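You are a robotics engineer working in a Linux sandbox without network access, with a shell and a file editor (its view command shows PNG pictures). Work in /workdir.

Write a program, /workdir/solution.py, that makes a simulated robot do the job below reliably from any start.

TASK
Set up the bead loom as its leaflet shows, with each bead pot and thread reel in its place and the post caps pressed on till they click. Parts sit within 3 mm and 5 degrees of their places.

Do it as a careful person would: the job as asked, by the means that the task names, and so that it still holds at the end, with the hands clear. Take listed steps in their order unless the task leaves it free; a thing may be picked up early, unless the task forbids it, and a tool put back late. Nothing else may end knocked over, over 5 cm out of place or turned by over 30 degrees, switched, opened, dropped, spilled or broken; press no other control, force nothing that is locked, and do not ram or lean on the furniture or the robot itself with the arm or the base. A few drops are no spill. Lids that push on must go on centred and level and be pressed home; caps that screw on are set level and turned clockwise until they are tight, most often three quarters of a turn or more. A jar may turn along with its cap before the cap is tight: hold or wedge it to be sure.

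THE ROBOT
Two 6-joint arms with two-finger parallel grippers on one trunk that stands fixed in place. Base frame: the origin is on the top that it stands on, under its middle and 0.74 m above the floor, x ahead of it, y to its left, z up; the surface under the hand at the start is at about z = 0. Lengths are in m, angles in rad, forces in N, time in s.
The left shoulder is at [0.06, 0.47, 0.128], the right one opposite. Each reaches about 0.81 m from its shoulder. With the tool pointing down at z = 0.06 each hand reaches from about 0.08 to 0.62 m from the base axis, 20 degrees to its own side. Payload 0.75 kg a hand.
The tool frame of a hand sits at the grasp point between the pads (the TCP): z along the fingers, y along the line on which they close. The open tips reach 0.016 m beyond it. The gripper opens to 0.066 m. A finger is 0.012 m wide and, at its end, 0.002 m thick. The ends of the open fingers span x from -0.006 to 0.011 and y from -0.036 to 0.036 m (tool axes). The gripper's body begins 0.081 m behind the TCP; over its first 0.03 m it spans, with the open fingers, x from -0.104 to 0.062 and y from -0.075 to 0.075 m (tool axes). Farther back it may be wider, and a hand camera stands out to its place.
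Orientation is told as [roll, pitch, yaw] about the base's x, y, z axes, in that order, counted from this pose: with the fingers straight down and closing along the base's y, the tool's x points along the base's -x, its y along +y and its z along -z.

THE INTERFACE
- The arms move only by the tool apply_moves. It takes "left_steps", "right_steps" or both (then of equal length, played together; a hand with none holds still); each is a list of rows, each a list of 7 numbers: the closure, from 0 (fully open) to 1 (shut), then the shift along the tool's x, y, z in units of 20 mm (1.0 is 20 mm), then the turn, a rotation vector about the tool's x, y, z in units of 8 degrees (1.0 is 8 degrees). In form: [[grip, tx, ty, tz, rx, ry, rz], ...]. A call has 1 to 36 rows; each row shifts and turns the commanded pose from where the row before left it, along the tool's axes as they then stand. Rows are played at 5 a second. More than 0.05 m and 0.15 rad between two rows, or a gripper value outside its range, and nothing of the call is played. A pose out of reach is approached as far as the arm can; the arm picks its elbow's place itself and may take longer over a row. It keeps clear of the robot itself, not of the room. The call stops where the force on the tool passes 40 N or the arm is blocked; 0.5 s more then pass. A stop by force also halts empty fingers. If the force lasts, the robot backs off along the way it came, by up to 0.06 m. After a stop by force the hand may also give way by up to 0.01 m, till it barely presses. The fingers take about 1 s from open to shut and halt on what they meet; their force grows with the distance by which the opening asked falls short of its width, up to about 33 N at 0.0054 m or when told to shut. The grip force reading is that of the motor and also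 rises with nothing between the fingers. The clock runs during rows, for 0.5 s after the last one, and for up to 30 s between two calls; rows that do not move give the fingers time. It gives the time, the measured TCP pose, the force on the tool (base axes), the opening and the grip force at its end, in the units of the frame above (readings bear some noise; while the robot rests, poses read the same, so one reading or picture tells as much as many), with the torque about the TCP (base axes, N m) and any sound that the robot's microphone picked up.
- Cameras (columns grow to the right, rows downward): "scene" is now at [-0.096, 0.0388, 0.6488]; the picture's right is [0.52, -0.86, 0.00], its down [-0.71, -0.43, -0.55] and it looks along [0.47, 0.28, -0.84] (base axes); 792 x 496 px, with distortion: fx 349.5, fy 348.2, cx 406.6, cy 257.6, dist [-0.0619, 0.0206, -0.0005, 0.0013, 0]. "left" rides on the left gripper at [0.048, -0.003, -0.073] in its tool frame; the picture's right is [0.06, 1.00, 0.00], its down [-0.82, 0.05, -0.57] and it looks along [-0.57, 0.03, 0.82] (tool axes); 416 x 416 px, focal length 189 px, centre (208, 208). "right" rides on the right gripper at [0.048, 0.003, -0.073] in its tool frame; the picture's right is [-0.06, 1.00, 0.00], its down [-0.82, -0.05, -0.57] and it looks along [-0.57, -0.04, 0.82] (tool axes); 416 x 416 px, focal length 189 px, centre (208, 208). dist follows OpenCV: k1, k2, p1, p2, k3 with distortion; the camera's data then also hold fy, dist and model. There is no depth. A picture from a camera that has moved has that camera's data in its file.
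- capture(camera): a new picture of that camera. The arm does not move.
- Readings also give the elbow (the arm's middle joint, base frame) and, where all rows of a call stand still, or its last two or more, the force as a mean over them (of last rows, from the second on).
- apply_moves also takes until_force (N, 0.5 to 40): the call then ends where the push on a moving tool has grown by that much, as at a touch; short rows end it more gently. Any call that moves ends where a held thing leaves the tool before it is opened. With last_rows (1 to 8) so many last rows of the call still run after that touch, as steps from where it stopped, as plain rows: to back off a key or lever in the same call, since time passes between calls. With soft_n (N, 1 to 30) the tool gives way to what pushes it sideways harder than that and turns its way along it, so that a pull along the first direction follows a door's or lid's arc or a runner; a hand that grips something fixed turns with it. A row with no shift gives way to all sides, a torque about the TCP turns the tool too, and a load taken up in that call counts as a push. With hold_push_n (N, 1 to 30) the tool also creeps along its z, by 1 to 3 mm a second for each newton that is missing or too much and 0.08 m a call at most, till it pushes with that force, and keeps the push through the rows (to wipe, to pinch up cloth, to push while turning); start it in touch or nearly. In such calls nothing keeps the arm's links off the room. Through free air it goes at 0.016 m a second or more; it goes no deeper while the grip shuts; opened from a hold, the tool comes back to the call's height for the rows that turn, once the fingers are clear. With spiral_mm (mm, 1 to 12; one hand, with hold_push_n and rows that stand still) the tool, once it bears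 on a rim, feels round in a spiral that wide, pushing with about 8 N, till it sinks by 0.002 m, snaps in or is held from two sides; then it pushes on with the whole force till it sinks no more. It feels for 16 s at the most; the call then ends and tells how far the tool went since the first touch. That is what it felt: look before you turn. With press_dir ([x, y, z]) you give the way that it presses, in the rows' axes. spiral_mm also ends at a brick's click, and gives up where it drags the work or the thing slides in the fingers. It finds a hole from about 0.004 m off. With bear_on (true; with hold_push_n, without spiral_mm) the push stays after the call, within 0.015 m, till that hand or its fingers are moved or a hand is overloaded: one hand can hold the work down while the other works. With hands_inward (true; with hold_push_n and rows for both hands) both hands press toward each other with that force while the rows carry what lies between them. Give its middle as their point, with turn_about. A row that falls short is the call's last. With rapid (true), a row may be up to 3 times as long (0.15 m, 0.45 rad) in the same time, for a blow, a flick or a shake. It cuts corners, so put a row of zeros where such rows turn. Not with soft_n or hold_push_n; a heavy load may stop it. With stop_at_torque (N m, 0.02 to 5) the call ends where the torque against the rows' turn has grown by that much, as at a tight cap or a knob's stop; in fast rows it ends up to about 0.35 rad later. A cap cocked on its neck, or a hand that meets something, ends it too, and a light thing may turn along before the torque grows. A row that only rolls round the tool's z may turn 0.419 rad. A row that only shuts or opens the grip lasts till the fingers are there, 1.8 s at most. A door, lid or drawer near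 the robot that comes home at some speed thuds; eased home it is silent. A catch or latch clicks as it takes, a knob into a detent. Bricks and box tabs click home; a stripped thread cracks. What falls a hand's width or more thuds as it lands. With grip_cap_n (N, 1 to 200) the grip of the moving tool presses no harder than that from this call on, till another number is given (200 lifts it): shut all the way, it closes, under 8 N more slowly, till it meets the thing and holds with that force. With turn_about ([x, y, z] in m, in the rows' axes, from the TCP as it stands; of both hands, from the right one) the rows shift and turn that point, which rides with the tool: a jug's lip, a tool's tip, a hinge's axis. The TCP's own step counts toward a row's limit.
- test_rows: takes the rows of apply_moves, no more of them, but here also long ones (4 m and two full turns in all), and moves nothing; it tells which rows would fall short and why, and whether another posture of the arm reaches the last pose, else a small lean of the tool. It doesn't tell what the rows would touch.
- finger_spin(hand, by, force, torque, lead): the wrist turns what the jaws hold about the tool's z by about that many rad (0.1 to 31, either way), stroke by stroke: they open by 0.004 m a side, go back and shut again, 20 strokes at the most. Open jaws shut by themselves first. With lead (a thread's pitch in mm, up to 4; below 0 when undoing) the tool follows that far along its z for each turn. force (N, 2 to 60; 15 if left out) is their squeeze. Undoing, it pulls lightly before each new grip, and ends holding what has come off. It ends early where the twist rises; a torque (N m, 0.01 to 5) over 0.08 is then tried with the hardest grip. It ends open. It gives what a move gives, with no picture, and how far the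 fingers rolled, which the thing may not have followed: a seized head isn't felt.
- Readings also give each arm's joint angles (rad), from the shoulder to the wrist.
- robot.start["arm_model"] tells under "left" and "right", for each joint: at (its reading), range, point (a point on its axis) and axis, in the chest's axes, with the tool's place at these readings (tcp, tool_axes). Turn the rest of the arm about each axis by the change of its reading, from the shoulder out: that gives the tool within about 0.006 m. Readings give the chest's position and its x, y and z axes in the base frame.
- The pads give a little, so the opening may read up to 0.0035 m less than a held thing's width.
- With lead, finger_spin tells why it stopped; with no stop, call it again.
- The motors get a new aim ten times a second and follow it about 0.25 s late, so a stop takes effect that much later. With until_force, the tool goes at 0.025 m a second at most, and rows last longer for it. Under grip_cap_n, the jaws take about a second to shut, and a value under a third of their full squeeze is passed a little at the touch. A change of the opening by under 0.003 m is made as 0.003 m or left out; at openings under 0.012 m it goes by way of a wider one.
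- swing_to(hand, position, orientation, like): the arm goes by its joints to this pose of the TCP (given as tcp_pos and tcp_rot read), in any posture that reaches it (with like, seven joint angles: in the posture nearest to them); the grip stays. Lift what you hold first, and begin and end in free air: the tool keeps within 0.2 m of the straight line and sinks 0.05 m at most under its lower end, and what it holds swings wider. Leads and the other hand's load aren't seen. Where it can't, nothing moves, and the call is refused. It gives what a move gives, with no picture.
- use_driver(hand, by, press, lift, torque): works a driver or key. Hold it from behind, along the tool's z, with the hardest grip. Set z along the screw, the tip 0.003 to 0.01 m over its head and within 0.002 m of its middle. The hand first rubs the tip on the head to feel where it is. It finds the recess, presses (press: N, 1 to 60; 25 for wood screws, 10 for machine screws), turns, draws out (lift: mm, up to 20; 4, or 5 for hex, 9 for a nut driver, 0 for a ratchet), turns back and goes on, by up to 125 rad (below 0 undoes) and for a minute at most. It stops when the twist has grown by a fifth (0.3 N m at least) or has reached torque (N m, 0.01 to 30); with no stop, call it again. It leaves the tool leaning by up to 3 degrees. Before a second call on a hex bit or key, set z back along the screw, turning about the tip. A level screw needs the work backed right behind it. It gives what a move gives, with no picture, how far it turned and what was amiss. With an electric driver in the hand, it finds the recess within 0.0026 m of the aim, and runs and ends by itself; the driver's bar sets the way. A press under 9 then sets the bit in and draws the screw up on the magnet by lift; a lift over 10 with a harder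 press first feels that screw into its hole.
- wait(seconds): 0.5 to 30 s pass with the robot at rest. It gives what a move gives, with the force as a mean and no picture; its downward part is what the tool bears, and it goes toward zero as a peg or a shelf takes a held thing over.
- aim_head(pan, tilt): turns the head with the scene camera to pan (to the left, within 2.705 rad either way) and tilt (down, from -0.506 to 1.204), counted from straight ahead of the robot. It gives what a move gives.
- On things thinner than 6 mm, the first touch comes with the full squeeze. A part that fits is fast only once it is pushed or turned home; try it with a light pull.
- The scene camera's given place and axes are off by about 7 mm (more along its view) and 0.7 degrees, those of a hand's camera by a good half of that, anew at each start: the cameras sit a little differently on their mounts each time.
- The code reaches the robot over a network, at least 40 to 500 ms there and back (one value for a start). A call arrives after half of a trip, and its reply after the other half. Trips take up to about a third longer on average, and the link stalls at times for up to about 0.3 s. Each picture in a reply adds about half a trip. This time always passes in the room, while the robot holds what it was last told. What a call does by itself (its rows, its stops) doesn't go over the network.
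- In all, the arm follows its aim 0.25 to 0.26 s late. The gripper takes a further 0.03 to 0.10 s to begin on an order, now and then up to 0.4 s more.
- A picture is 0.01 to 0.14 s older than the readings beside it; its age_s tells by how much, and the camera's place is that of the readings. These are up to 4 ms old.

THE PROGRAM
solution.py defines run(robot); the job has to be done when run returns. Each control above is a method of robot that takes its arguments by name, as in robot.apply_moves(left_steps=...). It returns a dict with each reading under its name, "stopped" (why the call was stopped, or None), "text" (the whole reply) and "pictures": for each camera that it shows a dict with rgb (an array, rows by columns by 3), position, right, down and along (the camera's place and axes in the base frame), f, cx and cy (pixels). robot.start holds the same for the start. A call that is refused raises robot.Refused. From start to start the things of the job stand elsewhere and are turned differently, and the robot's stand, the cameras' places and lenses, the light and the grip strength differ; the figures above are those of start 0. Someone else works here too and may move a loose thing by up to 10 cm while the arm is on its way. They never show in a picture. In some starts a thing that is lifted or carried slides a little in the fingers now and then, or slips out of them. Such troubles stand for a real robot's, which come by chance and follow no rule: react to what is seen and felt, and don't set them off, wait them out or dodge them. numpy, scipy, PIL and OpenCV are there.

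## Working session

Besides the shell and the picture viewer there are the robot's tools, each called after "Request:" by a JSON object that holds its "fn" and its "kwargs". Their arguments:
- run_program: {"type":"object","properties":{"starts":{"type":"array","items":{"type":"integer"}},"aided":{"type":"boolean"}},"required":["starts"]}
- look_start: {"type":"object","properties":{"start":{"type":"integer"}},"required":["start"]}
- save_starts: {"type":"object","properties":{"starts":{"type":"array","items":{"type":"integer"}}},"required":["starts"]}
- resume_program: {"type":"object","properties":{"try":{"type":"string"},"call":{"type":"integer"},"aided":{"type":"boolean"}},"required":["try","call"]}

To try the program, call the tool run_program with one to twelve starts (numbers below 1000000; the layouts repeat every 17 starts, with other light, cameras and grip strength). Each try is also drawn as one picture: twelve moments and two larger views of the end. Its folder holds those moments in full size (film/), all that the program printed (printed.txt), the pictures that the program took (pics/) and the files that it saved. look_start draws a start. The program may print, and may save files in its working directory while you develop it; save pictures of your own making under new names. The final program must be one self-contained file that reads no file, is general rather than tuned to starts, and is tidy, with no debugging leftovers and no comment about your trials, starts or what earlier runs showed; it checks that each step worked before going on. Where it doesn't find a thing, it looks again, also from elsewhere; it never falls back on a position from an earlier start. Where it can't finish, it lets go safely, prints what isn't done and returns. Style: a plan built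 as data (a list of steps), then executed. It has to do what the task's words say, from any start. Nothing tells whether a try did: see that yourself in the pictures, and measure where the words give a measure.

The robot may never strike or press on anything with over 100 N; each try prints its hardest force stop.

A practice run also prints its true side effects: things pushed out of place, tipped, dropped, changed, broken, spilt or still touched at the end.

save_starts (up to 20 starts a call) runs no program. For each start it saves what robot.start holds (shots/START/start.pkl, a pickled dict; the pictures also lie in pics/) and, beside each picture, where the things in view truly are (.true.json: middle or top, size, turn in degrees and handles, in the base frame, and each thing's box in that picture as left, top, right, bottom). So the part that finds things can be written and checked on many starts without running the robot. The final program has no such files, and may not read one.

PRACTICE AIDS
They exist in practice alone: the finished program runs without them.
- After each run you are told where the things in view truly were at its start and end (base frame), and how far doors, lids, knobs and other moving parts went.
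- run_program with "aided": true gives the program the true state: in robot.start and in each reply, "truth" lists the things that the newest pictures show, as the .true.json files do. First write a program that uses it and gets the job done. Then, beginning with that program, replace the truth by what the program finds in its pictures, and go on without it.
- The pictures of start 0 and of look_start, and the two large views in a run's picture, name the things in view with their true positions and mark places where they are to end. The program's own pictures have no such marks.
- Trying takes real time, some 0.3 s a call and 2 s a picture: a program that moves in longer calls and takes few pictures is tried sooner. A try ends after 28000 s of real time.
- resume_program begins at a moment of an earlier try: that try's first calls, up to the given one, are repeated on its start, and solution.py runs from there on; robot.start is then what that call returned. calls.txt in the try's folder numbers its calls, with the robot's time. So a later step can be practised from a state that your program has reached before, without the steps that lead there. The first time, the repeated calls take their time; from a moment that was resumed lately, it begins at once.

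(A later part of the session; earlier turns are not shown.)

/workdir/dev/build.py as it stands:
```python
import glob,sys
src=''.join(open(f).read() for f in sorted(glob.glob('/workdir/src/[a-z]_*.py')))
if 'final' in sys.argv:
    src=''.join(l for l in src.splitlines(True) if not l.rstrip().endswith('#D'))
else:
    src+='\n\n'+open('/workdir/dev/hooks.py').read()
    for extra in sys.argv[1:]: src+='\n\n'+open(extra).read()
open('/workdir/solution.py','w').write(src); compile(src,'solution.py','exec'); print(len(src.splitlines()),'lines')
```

Request:
{"fn": "run_program", "kwargs": {"starts": [13,3,10,14], "aided": true}}

```text
start 13: the program ran to its end; ended at 481 s after 269 calls; force stops 0; side effects: none; picture: runs/040_start13/film.png
truly, at the start (base frame, m): loom base middle [0.279, 0.159, 0.024], turned -92.0 degrees; slotted post middle [0.476, 0.369, 0.032], turned 20.0 degrees; slotted post middle [0.026, 0.276, 0.032], turned -141.0 degrees; slotted post middle [0.06, 0.199, 0.032], turned -99.0 degrees; slotted post middle [0.314, 0.465, 0.032], turned 94.0 degrees; warp roller middle [0.425, 0.226, 0.012], turned -4.0 degrees; warp comb middle [0.252, 0.546, 0.03], turned -83.0 degrees; warp roller middle [0.385, 0.035, 0.012], turned 0.0 degrees; warp comb middle [0.434, 0.461, 0.03], turned -159.0 degrees; red bead pot middle [0.061, -0.111, 0.014], turned 28.0 degrees; white bead pot middle [0.263, -0.145, 0.014], turned 72.0 degrees; blue bead pot middle [0.344, -0.111, 0.014], turned 123.0 degrees; black thread reel middle [0.195, -0.048, 0.019], turned 27.0 degrees; yellow thread reel middle [0.43, 0.037, 0.019], turned 78.0 degrees; post cap middle [0.205, -0.108, 0.008], turned 4.0 degrees; post cap middle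 [0.416, -0.154, 0.008], turned -51.0 degrees
truly, at the end (base frame, m): loom base middle [0.282, 0.163, 0.024], turned -93.0 degrees; slotted post middle [0.244, 0.31, 0.051], turned -93.0 degrees; slotted post middle [0.026, 0.276, 0.032], turned -141.0 degrees; slotted post middle [0.06, 0.199, 0.032], turned -99.0 degrees; slotted post middle [0.139, -0.186, 0.032], turned -120.0 degrees; warp roller middle [0.425, 0.226, 0.012], turned -4.0 degrees; warp comb middle [0.252, 0.546, 0.03], turned -83.0 degrees; warp roller middle [0.385, 0.035, 0.012], turned 0.0 degrees; warp comb middle [0.434, 0.461, 0.03], turned -159.0 degrees; red bead pot middle [0.259, 0.221, 0.033], turned -46.0 degrees; white bead pot middle [0.263, -0.145, 0.014], turned 72.0 degrees; blue bead pot middle [0.344, -0.111, 0.014], turned 123.0 degrees; black thread reel middle [0.32, 0.196, 0.038], turned -96.0 degrees; yellow thread reel middle [0.43, 0.037, 0.019], turned 78.0 degrees; post cap middle [0.205, -0.108, 0.008], turned 4.0 degrees; post cap middle [0.416, -0.154, 0.008], turned -51.0 degrees
[]

start 3: the program ran to its end; ended at 477 s after 267 calls; force stops 0; side effects: none; picture: runs/040_start3/film.png
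truly, at the start (base frame, m): loom base middle [0.263, 0.211, 0.024], turned -92.0 degrees; slotted post middle [0.282, 0.492, 0.032], turned 41.0 degrees; slotted post middle [0.37, 0.466, 0.032], turned 2.0 degrees; slotted post middle [0.493, 0.5, 0.032], turned 103.0 degrees; slotted post middle [0.113, 0.201, 0.032], turned 131.0 degrees; warp roller middle [0.387, 0.269, 0.012], turned -3.0 degrees; warp comb middle [0.105, 0.297, 0.03], turned 159.0 degrees; warp roller middle [0.374, 0.077, 0.012], turned -6.0 degrees; warp comb middle [0.441, 0.32, 0.03], turned 11.0 degrees; red bead pot middle [0.211, -0.041, 0.014], turned 34.0 degrees; white bead pot middle [0.375, -0.062, 0.014], turned -3.0 degrees; blue bead pot middle [0.432, -0.076, 0.014], turned 87.0 degrees; black thread reel middle [0.43, 0.131, 0.019], turned -133.0 degrees; yellow thread reel middle [0.374, 0.395, 0.019], turned -70.0 degrees; post cap middle [0.44, 0.06, 0.008], turned 15.0 degrees; post cap middle [0.13, -0.055, 0.008], turned -84.0 degrees
truly, at the end (base frame, m): loom base middle [0.263, 0.211, 0.024], turned -92.0 degrees; slotted post middle [0.13, -0.182, 0.032], turned 59.0 degrees; slotted post middle [0.37, 0.466, 0.032], turned 2.0 degrees; slotted post middle [0.222, 0.358, 0.051], turned 88.0 degrees; slotted post middle [0.113, 0.201, 0.032], turned 131.0 degrees; warp roller middle [0.387, 0.269, 0.012], turned -3.0 degrees; warp comb middle [0.105, 0.297, 0.03], turned 159.0 degrees; warp roller middle [0.374, 0.077, 0.012], turned -6.0 degrees; warp comb middle [0.441, 0.32, 0.03], turned 11.0 degrees; red bead pot middle [0.239, 0.267, 0.033], turned -135.0 degrees; white bead pot middle [0.375, -0.062, 0.014], turned -3.0 degrees; blue bead pot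 middle [0.432, -0.076, 0.014], turned 87.0 degrees; black thread reel middle [0.3, 0.245, 0.038], turned 104.0 degrees; yellow thread reel middle [0.374, 0.395, 0.019], turned -70.0 degrees; post cap middle [0.186, -0.151, 0.008], turned -120.0 degrees; post cap middle [0.13, -0.055, 0.008], turned -84.0 degrees
[]

start 10: the program ran to its end; ended at 445 s after 249 calls; force stops 0; side effects: none; picture: runs/040_start10/film.png
truly, at the start (base frame, m): loom base middle [0.267, 0.113, 0.024], turned -90.0 degrees; slotted post middle [0.305, 0.389, 0.032], turned -150.0 degrees; slotted post middle [0.096, 0.303, 0.032], turned -122.0 degrees; slotted post middle [0.407, 0.376, 0.032], turned 120.0 degrees; slotted post middle [0.225, 0.366, 0.032], turned -3.0 degrees; warp roller middle [0.409, 0.243, 0.012], turned 32.0 degrees; warp comb middle [0.294, 0.501, 0.03], turned 91.0 degrees; warp roller middle [0.389, 0.08, 0.012], turned -2.0 degrees; warp comb middle [0.468, 0.489, 0.03], turned 68.0 degrees; red bead pot middle [0.486, -0.173, 0.014], turned -139.0 degrees; white bead pot middle [0.278, -0.126, 0.014], turned -28.0 degrees; blue bead pot middle [0.071, -0.12, 0.014], turned -165.0 degrees; black thread reel middle [0.422, -0.099, 0.019], turned -76.0 degrees; yellow thread reel middle [0.142, 0.169, 0.019], turned -153.0 degrees; post cap middle [0.455, 0.056, 0.008], turned 1.0 degrees; post cap middle [0.219, -0.204, 0.008], turned -149.0 degrees
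truly, at the end (base frame, m): loom base middle [0.266, 0.112, 0.024], turned -89.0 degrees; slotted post middle [0.155, 0.321, 0.032], turned -60.0 degrees; slotted post middle [0.096, 0.303, 0.032], turned -122.0 degrees; slotted post middle [0.219, 0.256, 0.051], turned 91.0 degrees; slotted post middle [0.225, 0.366, 0.032], turned -3.0 degrees; warp roller middle [0.409, 0.243, 0.012], turned 32.0 degrees; warp comb middle [0.294, 0.501, 0.03], turned 91.0 degrees; warp roller middle [0.389, 0.08, 0.012], turned -2.0 degrees; warp comb middle [0.468, 0.489, 0.03], turned 68.0 degrees; red bead pot middle [0.24, 0.167, 0.033], turned -179.0 degrees; white bead pot middle [0.278, -0.126, 0.014], turned -28.0 degrees; blue bead pot middle [0.071, -0.12, 0.014], turned -165.0 degrees; black thread reel middle [0.302, 0.147, 0.038], turned -157.0 degrees; yellow thread reel middle [0.142, 0.169, 0.019], turned -153.0 degrees; post cap middle [0.136, -0.177, 0.008], turned -120.0 degrees; post cap middle [0.219, -0.204, 0.008], turned -149.0 degrees
[]

start 14: the program ran to its end; ended at 437 s after 267 calls; force stops 0; side effects: none; picture: runs/040_start14/film.png
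truly, at the start (base frame, m): loom base middle [0.29, 0.151, 0.024], turned -90.0 degrees; slotted post middle [0.178, 0.137, 0.032], turned 65.0 degrees; slotted post middle [0.329, 0.413, 0.032], turned 152.0 degrees; slotted post middle [0.148, 0.343, 0.032], turned -154.0 degrees; slotted post middle [0.442, 0.197, 0.032], turned -174.0 degrees; warp roller middle [0.389, 0.239, 0.012], turned -2.0 degrees; warp comb middle [0.042, 0.236, 0.03], turned 66.0 degrees; warp roller middle [0.401, -0.02, 0.012], turned -176.0 degrees; warp comb middle [0.397, 0.491, 0.03], turned 135.0 degrees; red bead pot middle [0.066, 0.093, 0.014], turned 115.0 degrees; white bead pot middle [0.409, -0.141, 0.014], turned -156.0 degrees; blue bead pot middle [0.323, -0.178, 0.014], turned 22.0 degrees; black thread reel middle [0.456, -0.031, 0.019], turned -170.0 degrees; yellow thread reel middle [0.44, 0.267, 0.019], turned 66.0 degrees; post cap middle [0.133, 0.067, 0.008], turned -94.0 degrees; post cap middle [0.234, -0.112, 0.008], turned -55.0 degrees
truly, at the end (base frame, m): loom base middle [0.29, 0.151, 0.024], turned -90.0 degrees; slotted post middle [0.162, 0.253, 0.032], turned -1.0 degrees; slotted post middle [0.245, 0.295, 0.051], turned 91.0 degrees; slotted post middle [0.148, 0.343, 0.032], turned -154.0 degrees; slotted post middle [0.442, 0.197, 0.032], turned -174.0 degrees; warp roller middle [0.389, 0.239, 0.012], turned -2.0 degrees; warp comb middle [0.042, 0.236, 0.03], turned 66.0 degrees; warp roller middle [0.401, -0.02, 0.012], turned -176.0 degrees; warp comb middle [0.397, 0.491, 0.03], turned 135.0 degrees; red bead pot middle [0.265, 0.206, 0.033], turned 93.0 degrees; white bead pot middle [0.409, -0.141, 0.014], turned -156.0 degrees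; blue bead pot middle [0.323, -0.178, 0.014], turned 22.0 degrees; black thread reel middle [0.326, 0.186, 0.038], turned -133.0 degrees; yellow thread reel middle [0.44, 0.267, 0.019], turned 66.0 degrees; post cap middle [0.245, 0.295, 0.083], turned -89.0 degrees; post cap middle [0.234, -0.112, 0.008], turned -55.0 degrees
[]
```

```bash
cd /workdir; for s in 13 3 10 14; do echo "=== $s"; grep "==\|TWISTED\|-- put\|SETBACK\|stood\|fallen\|snap'\]\|Traceback" runs/040_start$s/log.txt | cut -c1-150; done
```

```text
=== 13
  43 c22 == red pot at -56, -26 mm   final right from [55.8 -114.2 14.0] width 36 place [0.0 0.0 4.0] tilt 0>0 lean -36 roll 0.00 cost 2.0 2.0 0.0 cpu
  66 c33 TWISTED red pot -36.0 -62.0
  66 c33 -- put RELAY at [140.0 0.0 17.9] cost 2.7
  75 c40 stood [-0.6 -0.3 -0.8 | 0.2 0.3 -0.1]
  87 c47 007_fallen merit 0.74 support 0.83 evidence 87 tilt 0 at [138.4 -0.2 14.7] red pot err [-5.6 -1.2 0.7] 0.0
  95 c49 008_fallen merit 0.71 support 0.87 evidence 81 tilt 0 at [138.9 -2.2 15.2] red pot err [-5.1 -3.2 1.2] 0.0
  95 c49 == red pot at -56, -26 mm   final left from [138.9 -2.2 15.2] width 36 place [0.0 0.0 4.0] tilt 0>0 lean 12 roll 0.00 cost 1.5 1.1 0.0 cpu 16
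 118 c61 -- put final cost 1.0
 150 c74 == black reel at -35, 36 mm   final left from [190.7 -49.7 19.0] width 29 place [0.0 0.0 2.0] tilt 0>0 lean -36 roll 0.00 cost 1.4 1.3 0.0 cp
 167 c86 TWISTED black reel -36.0 -62.0
 167 c86 -- put RELAY at [140.0 -200.0 21.9] cost 4.7
 177 c93 stood [-0.4 -0.0 -3.0 | -0.2 0.3 -0.1]
 199 c103 020_fallen merit 0.78 support 0.94 evidence 72 tilt 1 at [136.9 -205.0 19.2] black reel err [-4.1 0.0 0.2] 0.0
 205 c105 021_fallen merit 0.65 support 0.89 evidence 49 tilt 0 at [138.0 -206.9 19.9] black reel err [-3.0 -1.9 0.9] 0.0
 205 c105 == black reel at -35, 36 mm   RELAY to [140.0 75.0 19.0] right from [138.0 -206.9 19.9] width 29 place [0.0 0.0 2.0] tilt 0>0 lean 24 roll 0
 221 c116 -- put RELAY at [140.0 75.0 19.0] cost 1.6
 234 c123 stood [-0.9 -0.2 0.2 | -0.0 0.3 0.2]
 237 c125 == black reel at -35, 36 mm   final left from [139.0 74.7 19.0] width 29 place [0.0 0.0 2.0] tilt 0>0 lean 12 roll 0.00 cost 1.1 0.1 0.0 cpu
 259 c138 -- put final cost 0.1
 275 c151 == post at -145, -46 mm   final left from [305.4 465.2 32.0] width 22 place [0.0 0.0 5.0] tilt 0>0 lean 36 roll 0.00 cost 1.3 1.1 0.0 cpu 25
 291 c162 TWISTED post 36.0 62.0
 291 c162 -- put RELAY at [140.0 -175.0 34.1] cost 3.0
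 305 c169 stood [-0.4 -1.9 -0.8 | -0.7 0.2 0.2]
 316 c176 035_fallen merit 0.83 support 0.95 evidence 39 tilt 0 at [135.7 -184.6 31.8] post err [-3.3 1.4 -0.2] -0.1
 330 c179 036_fallen merit 0.76 support 0.89 evidence 73 tilt 0 at [135.7 -186.2 32.6] post err [-3.3 -0.2 0.6] 0.6
 330 c179 == post at -145, -46 mm   final left from [468.1 370.6 32.0] width 26 place [0.0 0.0 5.0] tilt 0>0 lean 12 roll 0.00 cost 0.4 0.2 0.0 cpu 33
 357 c191 -- put final cost 0.2
 376 c204 == cap at -145, -46 mm   final left from [129.7 147.4 8.0] width 34 place [0.0 0.0 2.5] tilt 0>0 lean -36 roll 0.00 cost 2.0 1.4 0.0 cpu 34
 392 c214 TWISTED cap -36.0 -62.0
 392 c214 -- put RELAY at [365.0 450.0 11.3] cost 3.6
 407 c221 stood [-0.8 0.7 -0.2 | -0.1 0.1 -0.3]
 418 c228 047_fallen merit 0.84 support 1.00 evidence 38 tilt 0 at [365.0 453.9 8.6] cap err [160.0 561.9 0.6] -3.9
 424 c230 048_fallen merit 0.74 support 0.83 evidence 37 tilt 1 at [364.6 454.2 8.9] cap err [159.6 562.2 0.9] -3.9
 424 c230 == cap at -145, -46 mm   final left from [364.6 454.2 8.9] width 30 place [0.0 0.0 2.5] tilt 1>0 lean 0 roll 0.00 cost 0.0 0.2 0.0 cpu 42
 438 c240 -- put final cost 0.2
 469 c260 pressed 16 [1.6 -0.8 0.4 | -0.2 -0.4 -0.1] [-1.3, 2.7, 10.9] ['snap'] 
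=== 3
  43 c22 == red pot at -56, -26 mm   final left from [212.2 -42.5 14.0] width 36 place [0.0 0.0 4.0] tilt 0>0 lean -36 roll 0.00 cost 1.4 2.6 0.0 cpu 
  56 c28 == red pot at -56, -26 mm   final left from [291.4 -46.0 16.1] width 36 place [0.0 0.0 4.0] tilt 0>0 lean -36 roll 0.00 cost 1.3 2.6 0.0 cpu 
  71 c39 TWISTED red pot -36.0 -62.0
  71 c39 -- put RELAY at [140.0 -175.0 17.9] cost 3.1
  81 c46 stood [0.1 -2.0 -1.3 | -0.6 0.2 0.1]
  88 c53 009_fallen merit 0.69 support 0.90 evidence 63 tilt 0 at [137.1 -179.5 14.2] red pot err [3.1 0.5 0.2] 0.0
  98 c56 010_fallen merit 0.96 support 1.00 evidence 123 tilt 1 at [134.6 -180.5 15.5] red pot err [0.6 -0.5 1.5] 0.0
  98 c56 == red pot at -56, -26 mm   RELAY to [190.0 -25.0 14.0] right from [134.6 -180.5 15.5] width 36 place [0.0 0.0 4.0] tilt 1>0 lean 36 roll 0.0
 116 c67 -- put RELAY at [190.0 -25.0 14.0] cost 1.4
 129 c74 stood [-0.1 0.4 0.3 | 0.2 0.5 -0.3]
 133 c76 == red pot at -56, -26 mm   final left from [189.9 -24.5 14.0] width 36 place [0.0 0.0 4.0] tilt 0>0 lean 12 roll 0.00 cost 1.0 1.1 0.0 cpu 1
 155 c89 -- put final cost 1.4
 173 c102 == black reel at -35, 36 mm   final left from [432.2 130.9 19.0] width 29 place [0.0 0.0 2.0] tilt 0>0 lean -36 roll 0.00 cost 1.4 1.2 0.0 c
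 190 c113 TWISTED black reel -36.0 -62.0
 190 c113 -- put RELAY at [140.0 -175.0 21.9] cost 3.1
 202 c120 stood [-0.5 -0.4 -1.3 | -0.7 -0.1 -0.1]
 220 c128 024_fallen merit 0.78 support 0.97 evidence 38 tilt 0 at [134.3 -177.0 19.1] black reel err [-0.7 1.0 0.1] 0.0
 227 c130 025_fallen merit 0.88 support 1.00 evidence 71 tilt 1 at [135.0 -178.0 20.2] black reel err [0.0 -0.0 1.2] 0.0
 227 c130 == black reel at -35, 36 mm   final left from [135.0 -178.0 20.2] width 29 place [0.0 0.0 2.0] tilt 1>0 lean -48 roll 0.00 cost 3.2 2.0 0.0 
 251 c142 -- put final cost 2.1
 271 c155 == post at -145, -46 mm   final left from [281.0 491.5 32.0] width 22 place [0.0 0.0 5.0] tilt 0>0 lean 36 roll 0.00 cost 1.2 1.1 0.0 cpu 24
 296 c167 TWISTED post 36.0 62.0
 296 c167 -- put RELAY at [140.0 -175.0 34.1] cost 3.1
 310 c174 stood [-0.9 1.3 -1.0 | 0.5 0.4 -0.3]
 321 c181 036_fallen merit 0.91 support 1.00 evidence 53 tilt 0 at [132.9 -180.5 31.8] post err [2.9 1.5 -0.2] -0.4
 333 c184 037_fallen merit 0.81 support 0.93 evidence 56 tilt 0 at [130.4 -182.3 33.0] post err [0.4 -0.3 1.0] 0.9
 333 c184 == post at -145, -46 mm   final left from [493.1 501.5 32.0] width 26 place [0.0 0.0 5.0] tilt 0>0 lean 0 roll 0.00 cost 0.0 0.0 0.0 cpu 31
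 355 c196 -- put final cost 0.0
 372 c209 == cap at -145, -46 mm   final left from [443.1 60.0 8.0] width 30 place [0.0 0.0 2.5] tilt 0>0 lean -36 roll 0.00 cost 2.9 1.4 0.0 cpu 32
 388 c219 TWISTED cap -36.0 -62.0
 388 c219 -- put RELAY at [190.0 -150.0 11.8] cost 2.4
 402 c226 stood [-0.9 -0.6 -1.5 | -0.3 0.1 -0.2]
 414 c233 048_fallen merit 0.89 support 1.00 evidence 61 tilt 2 at [189.7 -151.2 8.5] cap err [3.7 -0.2 0.5] -0.6
 427 c236 049_fallen merit 0.90 support 0.98 evidence 52 tilt 1 at [185.9 -151.1 8.2] cap err [-0.1 -0.1 0.2] -0.4
 427 c236 == cap at -145, -46 mm   final left from [127.6 120.5 8.0] width 34 place [0.0 0.0 2.5] tilt 0>0 lean 24 roll 0.00 cost 1.3 0.6 0.0 cpu 40
 448 c247 -- put final cost 0.6
=== 10
  51 c22 == red pot at -56, -26 mm   final right from [492.4 -173.2 14.0] width 36 place [0.0 0.0 4.0] tilt 0>0 lean -36 roll 0.00 cost 2.0 2.8 0.0 cp
  71 c33 TWISTED red pot -36.0 -62.0
  71 c33 -- put RELAY at [140.0 -150.0 17.9] cost 3.7
  82 c40 stood [-0.6 1.6 0.0 | 0.4 0.2 -0.2]
  90 c47 007_fallen merit 0.78 support 0.91 evidence 87 tilt 0 at [136.7 -148.4 15.2] red pot err [4.7 -1.4 1.2] 0.0
  94 c49 008_fallen merit 0.84 support 0.92 evidence 120 tilt 0 at [136.6 -149.6 16.3] red pot err [4.6 -2.6 2.3] 0.0
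  94 c49 == red pot at -56, -26 mm   final right from [136.6 -149.6 16.3] width 36 place [0.0 0.0 4.0] tilt 0>0 lean -36 roll 0.00 cost 1.3 2.8 0.0 cp
 111 c60 -- put final cost 2.7
 133 c73 == black reel at -35, 36 mm   final left from [426.1 -99.1 19.0] width 29 place [0.0 0.0 2.0] tilt 0>0 lean -36 roll 0.00 cost 1.4 1.3 0.0 cp
 155 c86 TWISTED black reel -36.0 -62.0
 155 c86 -- put RELAY at [140.0 -175.0 21.9] cost 3.4
 166 c93 stood [-0.8 -0.6 -2.5 | -0.4 0.0 0.1]
 182 c101 019_fallen merit 0.83 support 0.97 evidence 42 tilt 0 at [137.0 -180.4 19.2] black reel err [4.0 -0.4 0.2] 0.0
 188 c103 020_fallen merit 0.90 support 1.00 evidence 70 tilt 2 at [137.5 -180.0 20.4] black reel err [4.5 -0.0 1.4] 0.0
 188 c103 == black reel at -35, 36 mm   final left from [137.5 -180.0 20.4] width 29 place [0.0 0.0 2.0] tilt 2>0 lean -48 roll 0.00 cost 3.1 2.1 0.0 
 210 c115 -- put final cost 2.1
 238 c129 == post at -145, -46 mm   final left from [305.1 390.1 32.0] width 26 place [0.0 0.0 5.0] tilt 0>0 lean 36 roll 0.00 cost 1.0 1.1 0.0 cpu 21
 257 c141 TWISTED post 36.0 62.0
 257 c141 -- put RELAY at [165.0 325.0 33.7] cost 3.5
 268 c148 stood [-1.0 -0.1 -0.0 | -0.0 0.2 0.2]
 276 c155 031_fallen merit 0.81 support 1.00 evidence 46 tilt 0 at [156.0 320.2 32.1] post err [1.0 -0.8 0.1] -0.5
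 281 c157 032_fallen merit 0.83 support 0.96 evidence 48 tilt 0 at [156.2 320.5 32.1] post err [1.2 -0.5 0.1] -0.0
 281 c157 == post at -145, -46 mm   final left from [408.1 378.1 32.0] width 22 place [0.0 0.0 5.0] tilt 0>0 lean 0 roll 0.00 cost 0.1 0.0 0.0 cpu 29
 299 c168 -- put final cost 0.0
 315 c181 == cap at -145, -46 mm   final left from [459.0 57.4 8.0] width 30 place [0.0 0.0 2.5] tilt 0>0 lean -36 roll 0.00 cost 1.6 1.5 0.0 cpu 30
 331 c191 TWISTED cap -36.0 -62.0
 331 c191 -- put RELAY at [140.0 -175.0 11.8] cost 4.5
 343 c198 stood [0.5 -0.6 -0.5 | -0.1 0.3 0.4]
 358 c206 043_fallen merit 0.91 support 1.00 evidence 44 tilt 0 at [140.9 -176.6 8.7] cap err [4.9 0.4 0.7] -0.8
 367 c208 044_fallen merit 0.94 support 1.00 evidence 55 tilt 0 at [140.2 -176.9 8.7] cap err [4.2 0.1 0.7] 0.6
 367 c208 == cap at -145, -46 mm   final left from [449.3 -13.6 8.0] width 34 place [0.0 0.0 2.5] tilt 0>0 lean 24 roll 0.00 cost 0.7 0.7 0.0 cpu 37
 398 c220 -- put final cost 0.7
 433 c240 pressed 16 [-0.3 0.5 0.9 | -0.2 -0.2 -0.1] [-2.1, 2.3, 7.5] ['snap'] 
=== 14
  47 c22 == red pot at -56, -26 mm post  RELAY to [165.0 275.0 32.0] left from [178.9 135.7 32.0] width 22 place [0.0 0.0 5.0] tilt 0>0 lean 12 roll 0
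  69 c33 -- put RELAY at [165.0 250.0 32.0] cost 0.3
  79 c40 stood [-0.9 -0.5 1.0 | -0.1 0.4 -0.2]
  83 c42 == red pot at -56, -26 mm   final left from [67.3 91.4 14.0] width 36 place [0.0 0.0 4.0] tilt 0>0 lean 36 roll 0.00 cost 2.2 2.5 0.0 cpu 11
  89 c48 SETBACK the loom is not where it was
  94 c51 == red pot at -56, -26 mm   final left from [68.3 91.0 14.0] width 36 place [0.0 0.0 4.0] tilt 0>0 lean -36 roll 0.00 cost 2.3 2.6 0.0 cpu 15
 117 c62 TWISTED red pot -36.0 -62.0
 117 c62 -- put RELAY at [140.0 -25.0 17.9] cost 3.0
 127 c69 stood [0.2 -0.6 -0.0 | -0.4 0.4 0.3]
 135 c76 013_fallen merit 0.65 support 0.82 evidence 70 tilt 1 at [137.4 -28.6 14.6] red pot err [4.4 -4.6 0.6] 0.0
 138 c78 014_fallen merit 0.68 support 0.85 evidence 53 tilt 1 at [137.9 -28.4 14.7] red pot err [4.9 -4.4 0.7] 0.0
 138 c78 == red pot at -56, -26 mm   final left from [137.9 -28.4 14.7] width 36 place [0.0 0.0 4.0] tilt 1>0 lean 24 roll 0.00 cost 1.7 1.5 0.0 cpu 1
 157 c89 -- put final cost 1.5
 174 c102 == black reel at -35, 36 mm   final left from [460.7 -30.9 19.0] width 29 place [0.0 0.0 2.0] tilt 0>0 lean -36 roll 0.00 cost 1.1 1.4 0.0 c
 189 c113 TWISTED black reel -36.0 -62.0
 189 c113 -- put RELAY at [140.0 -25.0 21.9] cost 3.1
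 201 c120 stood [-0.4 -1.1 -1.3 | -0.2 0.5 0.2]
 213 c127 025_fallen merit 0.87 support 0.97 evidence 63 tilt 0 at [137.1 -26.7 19.4] black reel err [4.1 -2.7 0.4] 0.0
 221 c129 026_fallen merit 0.74 support 0.94 evidence 41 tilt 1 at [138.0 -28.5 19.4] black reel err [5.0 -4.5 0.4] 0.0
 221 c129 == black reel at -35, 36 mm   final left from [138.0 -28.5 19.4] width 29 place [0.0 0.0 2.0] tilt 1>0 lean -24 roll 0.00 cost 1.8 0.5 0.0 c
 237 c140 -- put final cost 0.5
 255 c153 == post at -145, -46 mm   final left from [328.4 411.0 32.0] width 22 place [0.0 0.0 5.0] tilt 0>0 lean 36 roll 0.00 cost 1.0 1.1 0.0 cpu 24
 272 c164 TWISTED post 36.0 62.0
 272 c164 -- put RELAY at [265.0 475.0 34.1] cost 2.0
 282 c171 stood [0.4 1.1 -0.7 | 0.3 0.1 -0.2]
 290 c178 037_fallen merit 0.90 support 1.00 evidence 65 tilt 0 at [267.0 484.6 32.0] post err [-2.0 -2.4 -0.0] 0.5
 296 c180 038_fallen merit 0.89 support 0.99 evidence 84 tilt 0 at [267.0 485.3 32.4] post err [-2.0 -1.7 0.4] 0.5
 296 c180 == post at -145, -46 mm   final left from [267.0 485.3 32.4] width 26 place [0.0 0.0 5.0] tilt 0>0 lean 0 roll 0.00 cost 0.0 0.1 0.0 cpu 33
 313 c191 -- put final cost 0.1
 329 c204 == cap at -145, -46 mm   final left from [136.0 65.4 8.0] width 34 place [0.0 0.0 2.5] tilt 0>0 lean -36 roll 0.00 cost 1.9 1.3 0.0 cpu 33
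 346 c214 TWISTED cap -36.0 -62.0
 346 c214 -- put RELAY at [140.0 -25.0 11.3] cost 4.1
 357 c221 stood [-0.8 -0.4 0.1 | -0.5 0.5 -0.1]
 369 c228 049_fallen merit 0.94 support 1.00 evidence 54 tilt 0 at [137.6 -26.6 8.7] cap err [4.6 -2.6 0.7] 0.8
 381 c230 050_fallen merit 0.79 support 1.00 evidence 26 tilt 0 at [138.5 -27.4 8.6] cap err [5.5 -3.4 0.6] 1.1
 381 c230 == cap at -145, -46 mm   final left from [138.5 -27.4 8.6] width 34 place [0.0 0.0 2.5] tilt 0>0 lean -36 roll 0.00 cost 2.3 1.3 0.0 cpu 42
 396 c240 -- put final cost 1.3
 427 c258 pressed 16 [1.3 -0.2 0.4 | -0.3 -0.4 0.0] [-1.7, 1.0, 10.9] ['snap'] cap [0.245, 0.295, 0.083] yaw -89 z [0.075, 0.091]
```

```bash
cd /workdir && python3 dev/build.py final && python3 dev/unused.py; awk 'length>120' solution.py | head; wc solution.py; cp solution.py /tmp/solution_041.py; rm -rf /tmp/src_041; cp -r src /tmp/src_041; python3 -c "import ast;ast.parse(open('solution.py').read());print('ok')"; grep -n -i -E "truth|trial|debug|open\(|\.save|imwrite|pickle" solution.py | head -20
```

```text
2543 lines
never loaded ['_', 'run']
tool {'roll'}
tool {'roll'}
undefined set()
  2543  14925 128976 solution.py
ok
1719:    def reopen(self, step):
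2378:            bench.reopen(step)
2403:                bench.reopen(step)
2493:                bench.reopen(step)
```

```bash
cd /workdir; ls
```

```text
dev
pics
runs
shots
solution.py
src
start0
tmp
```

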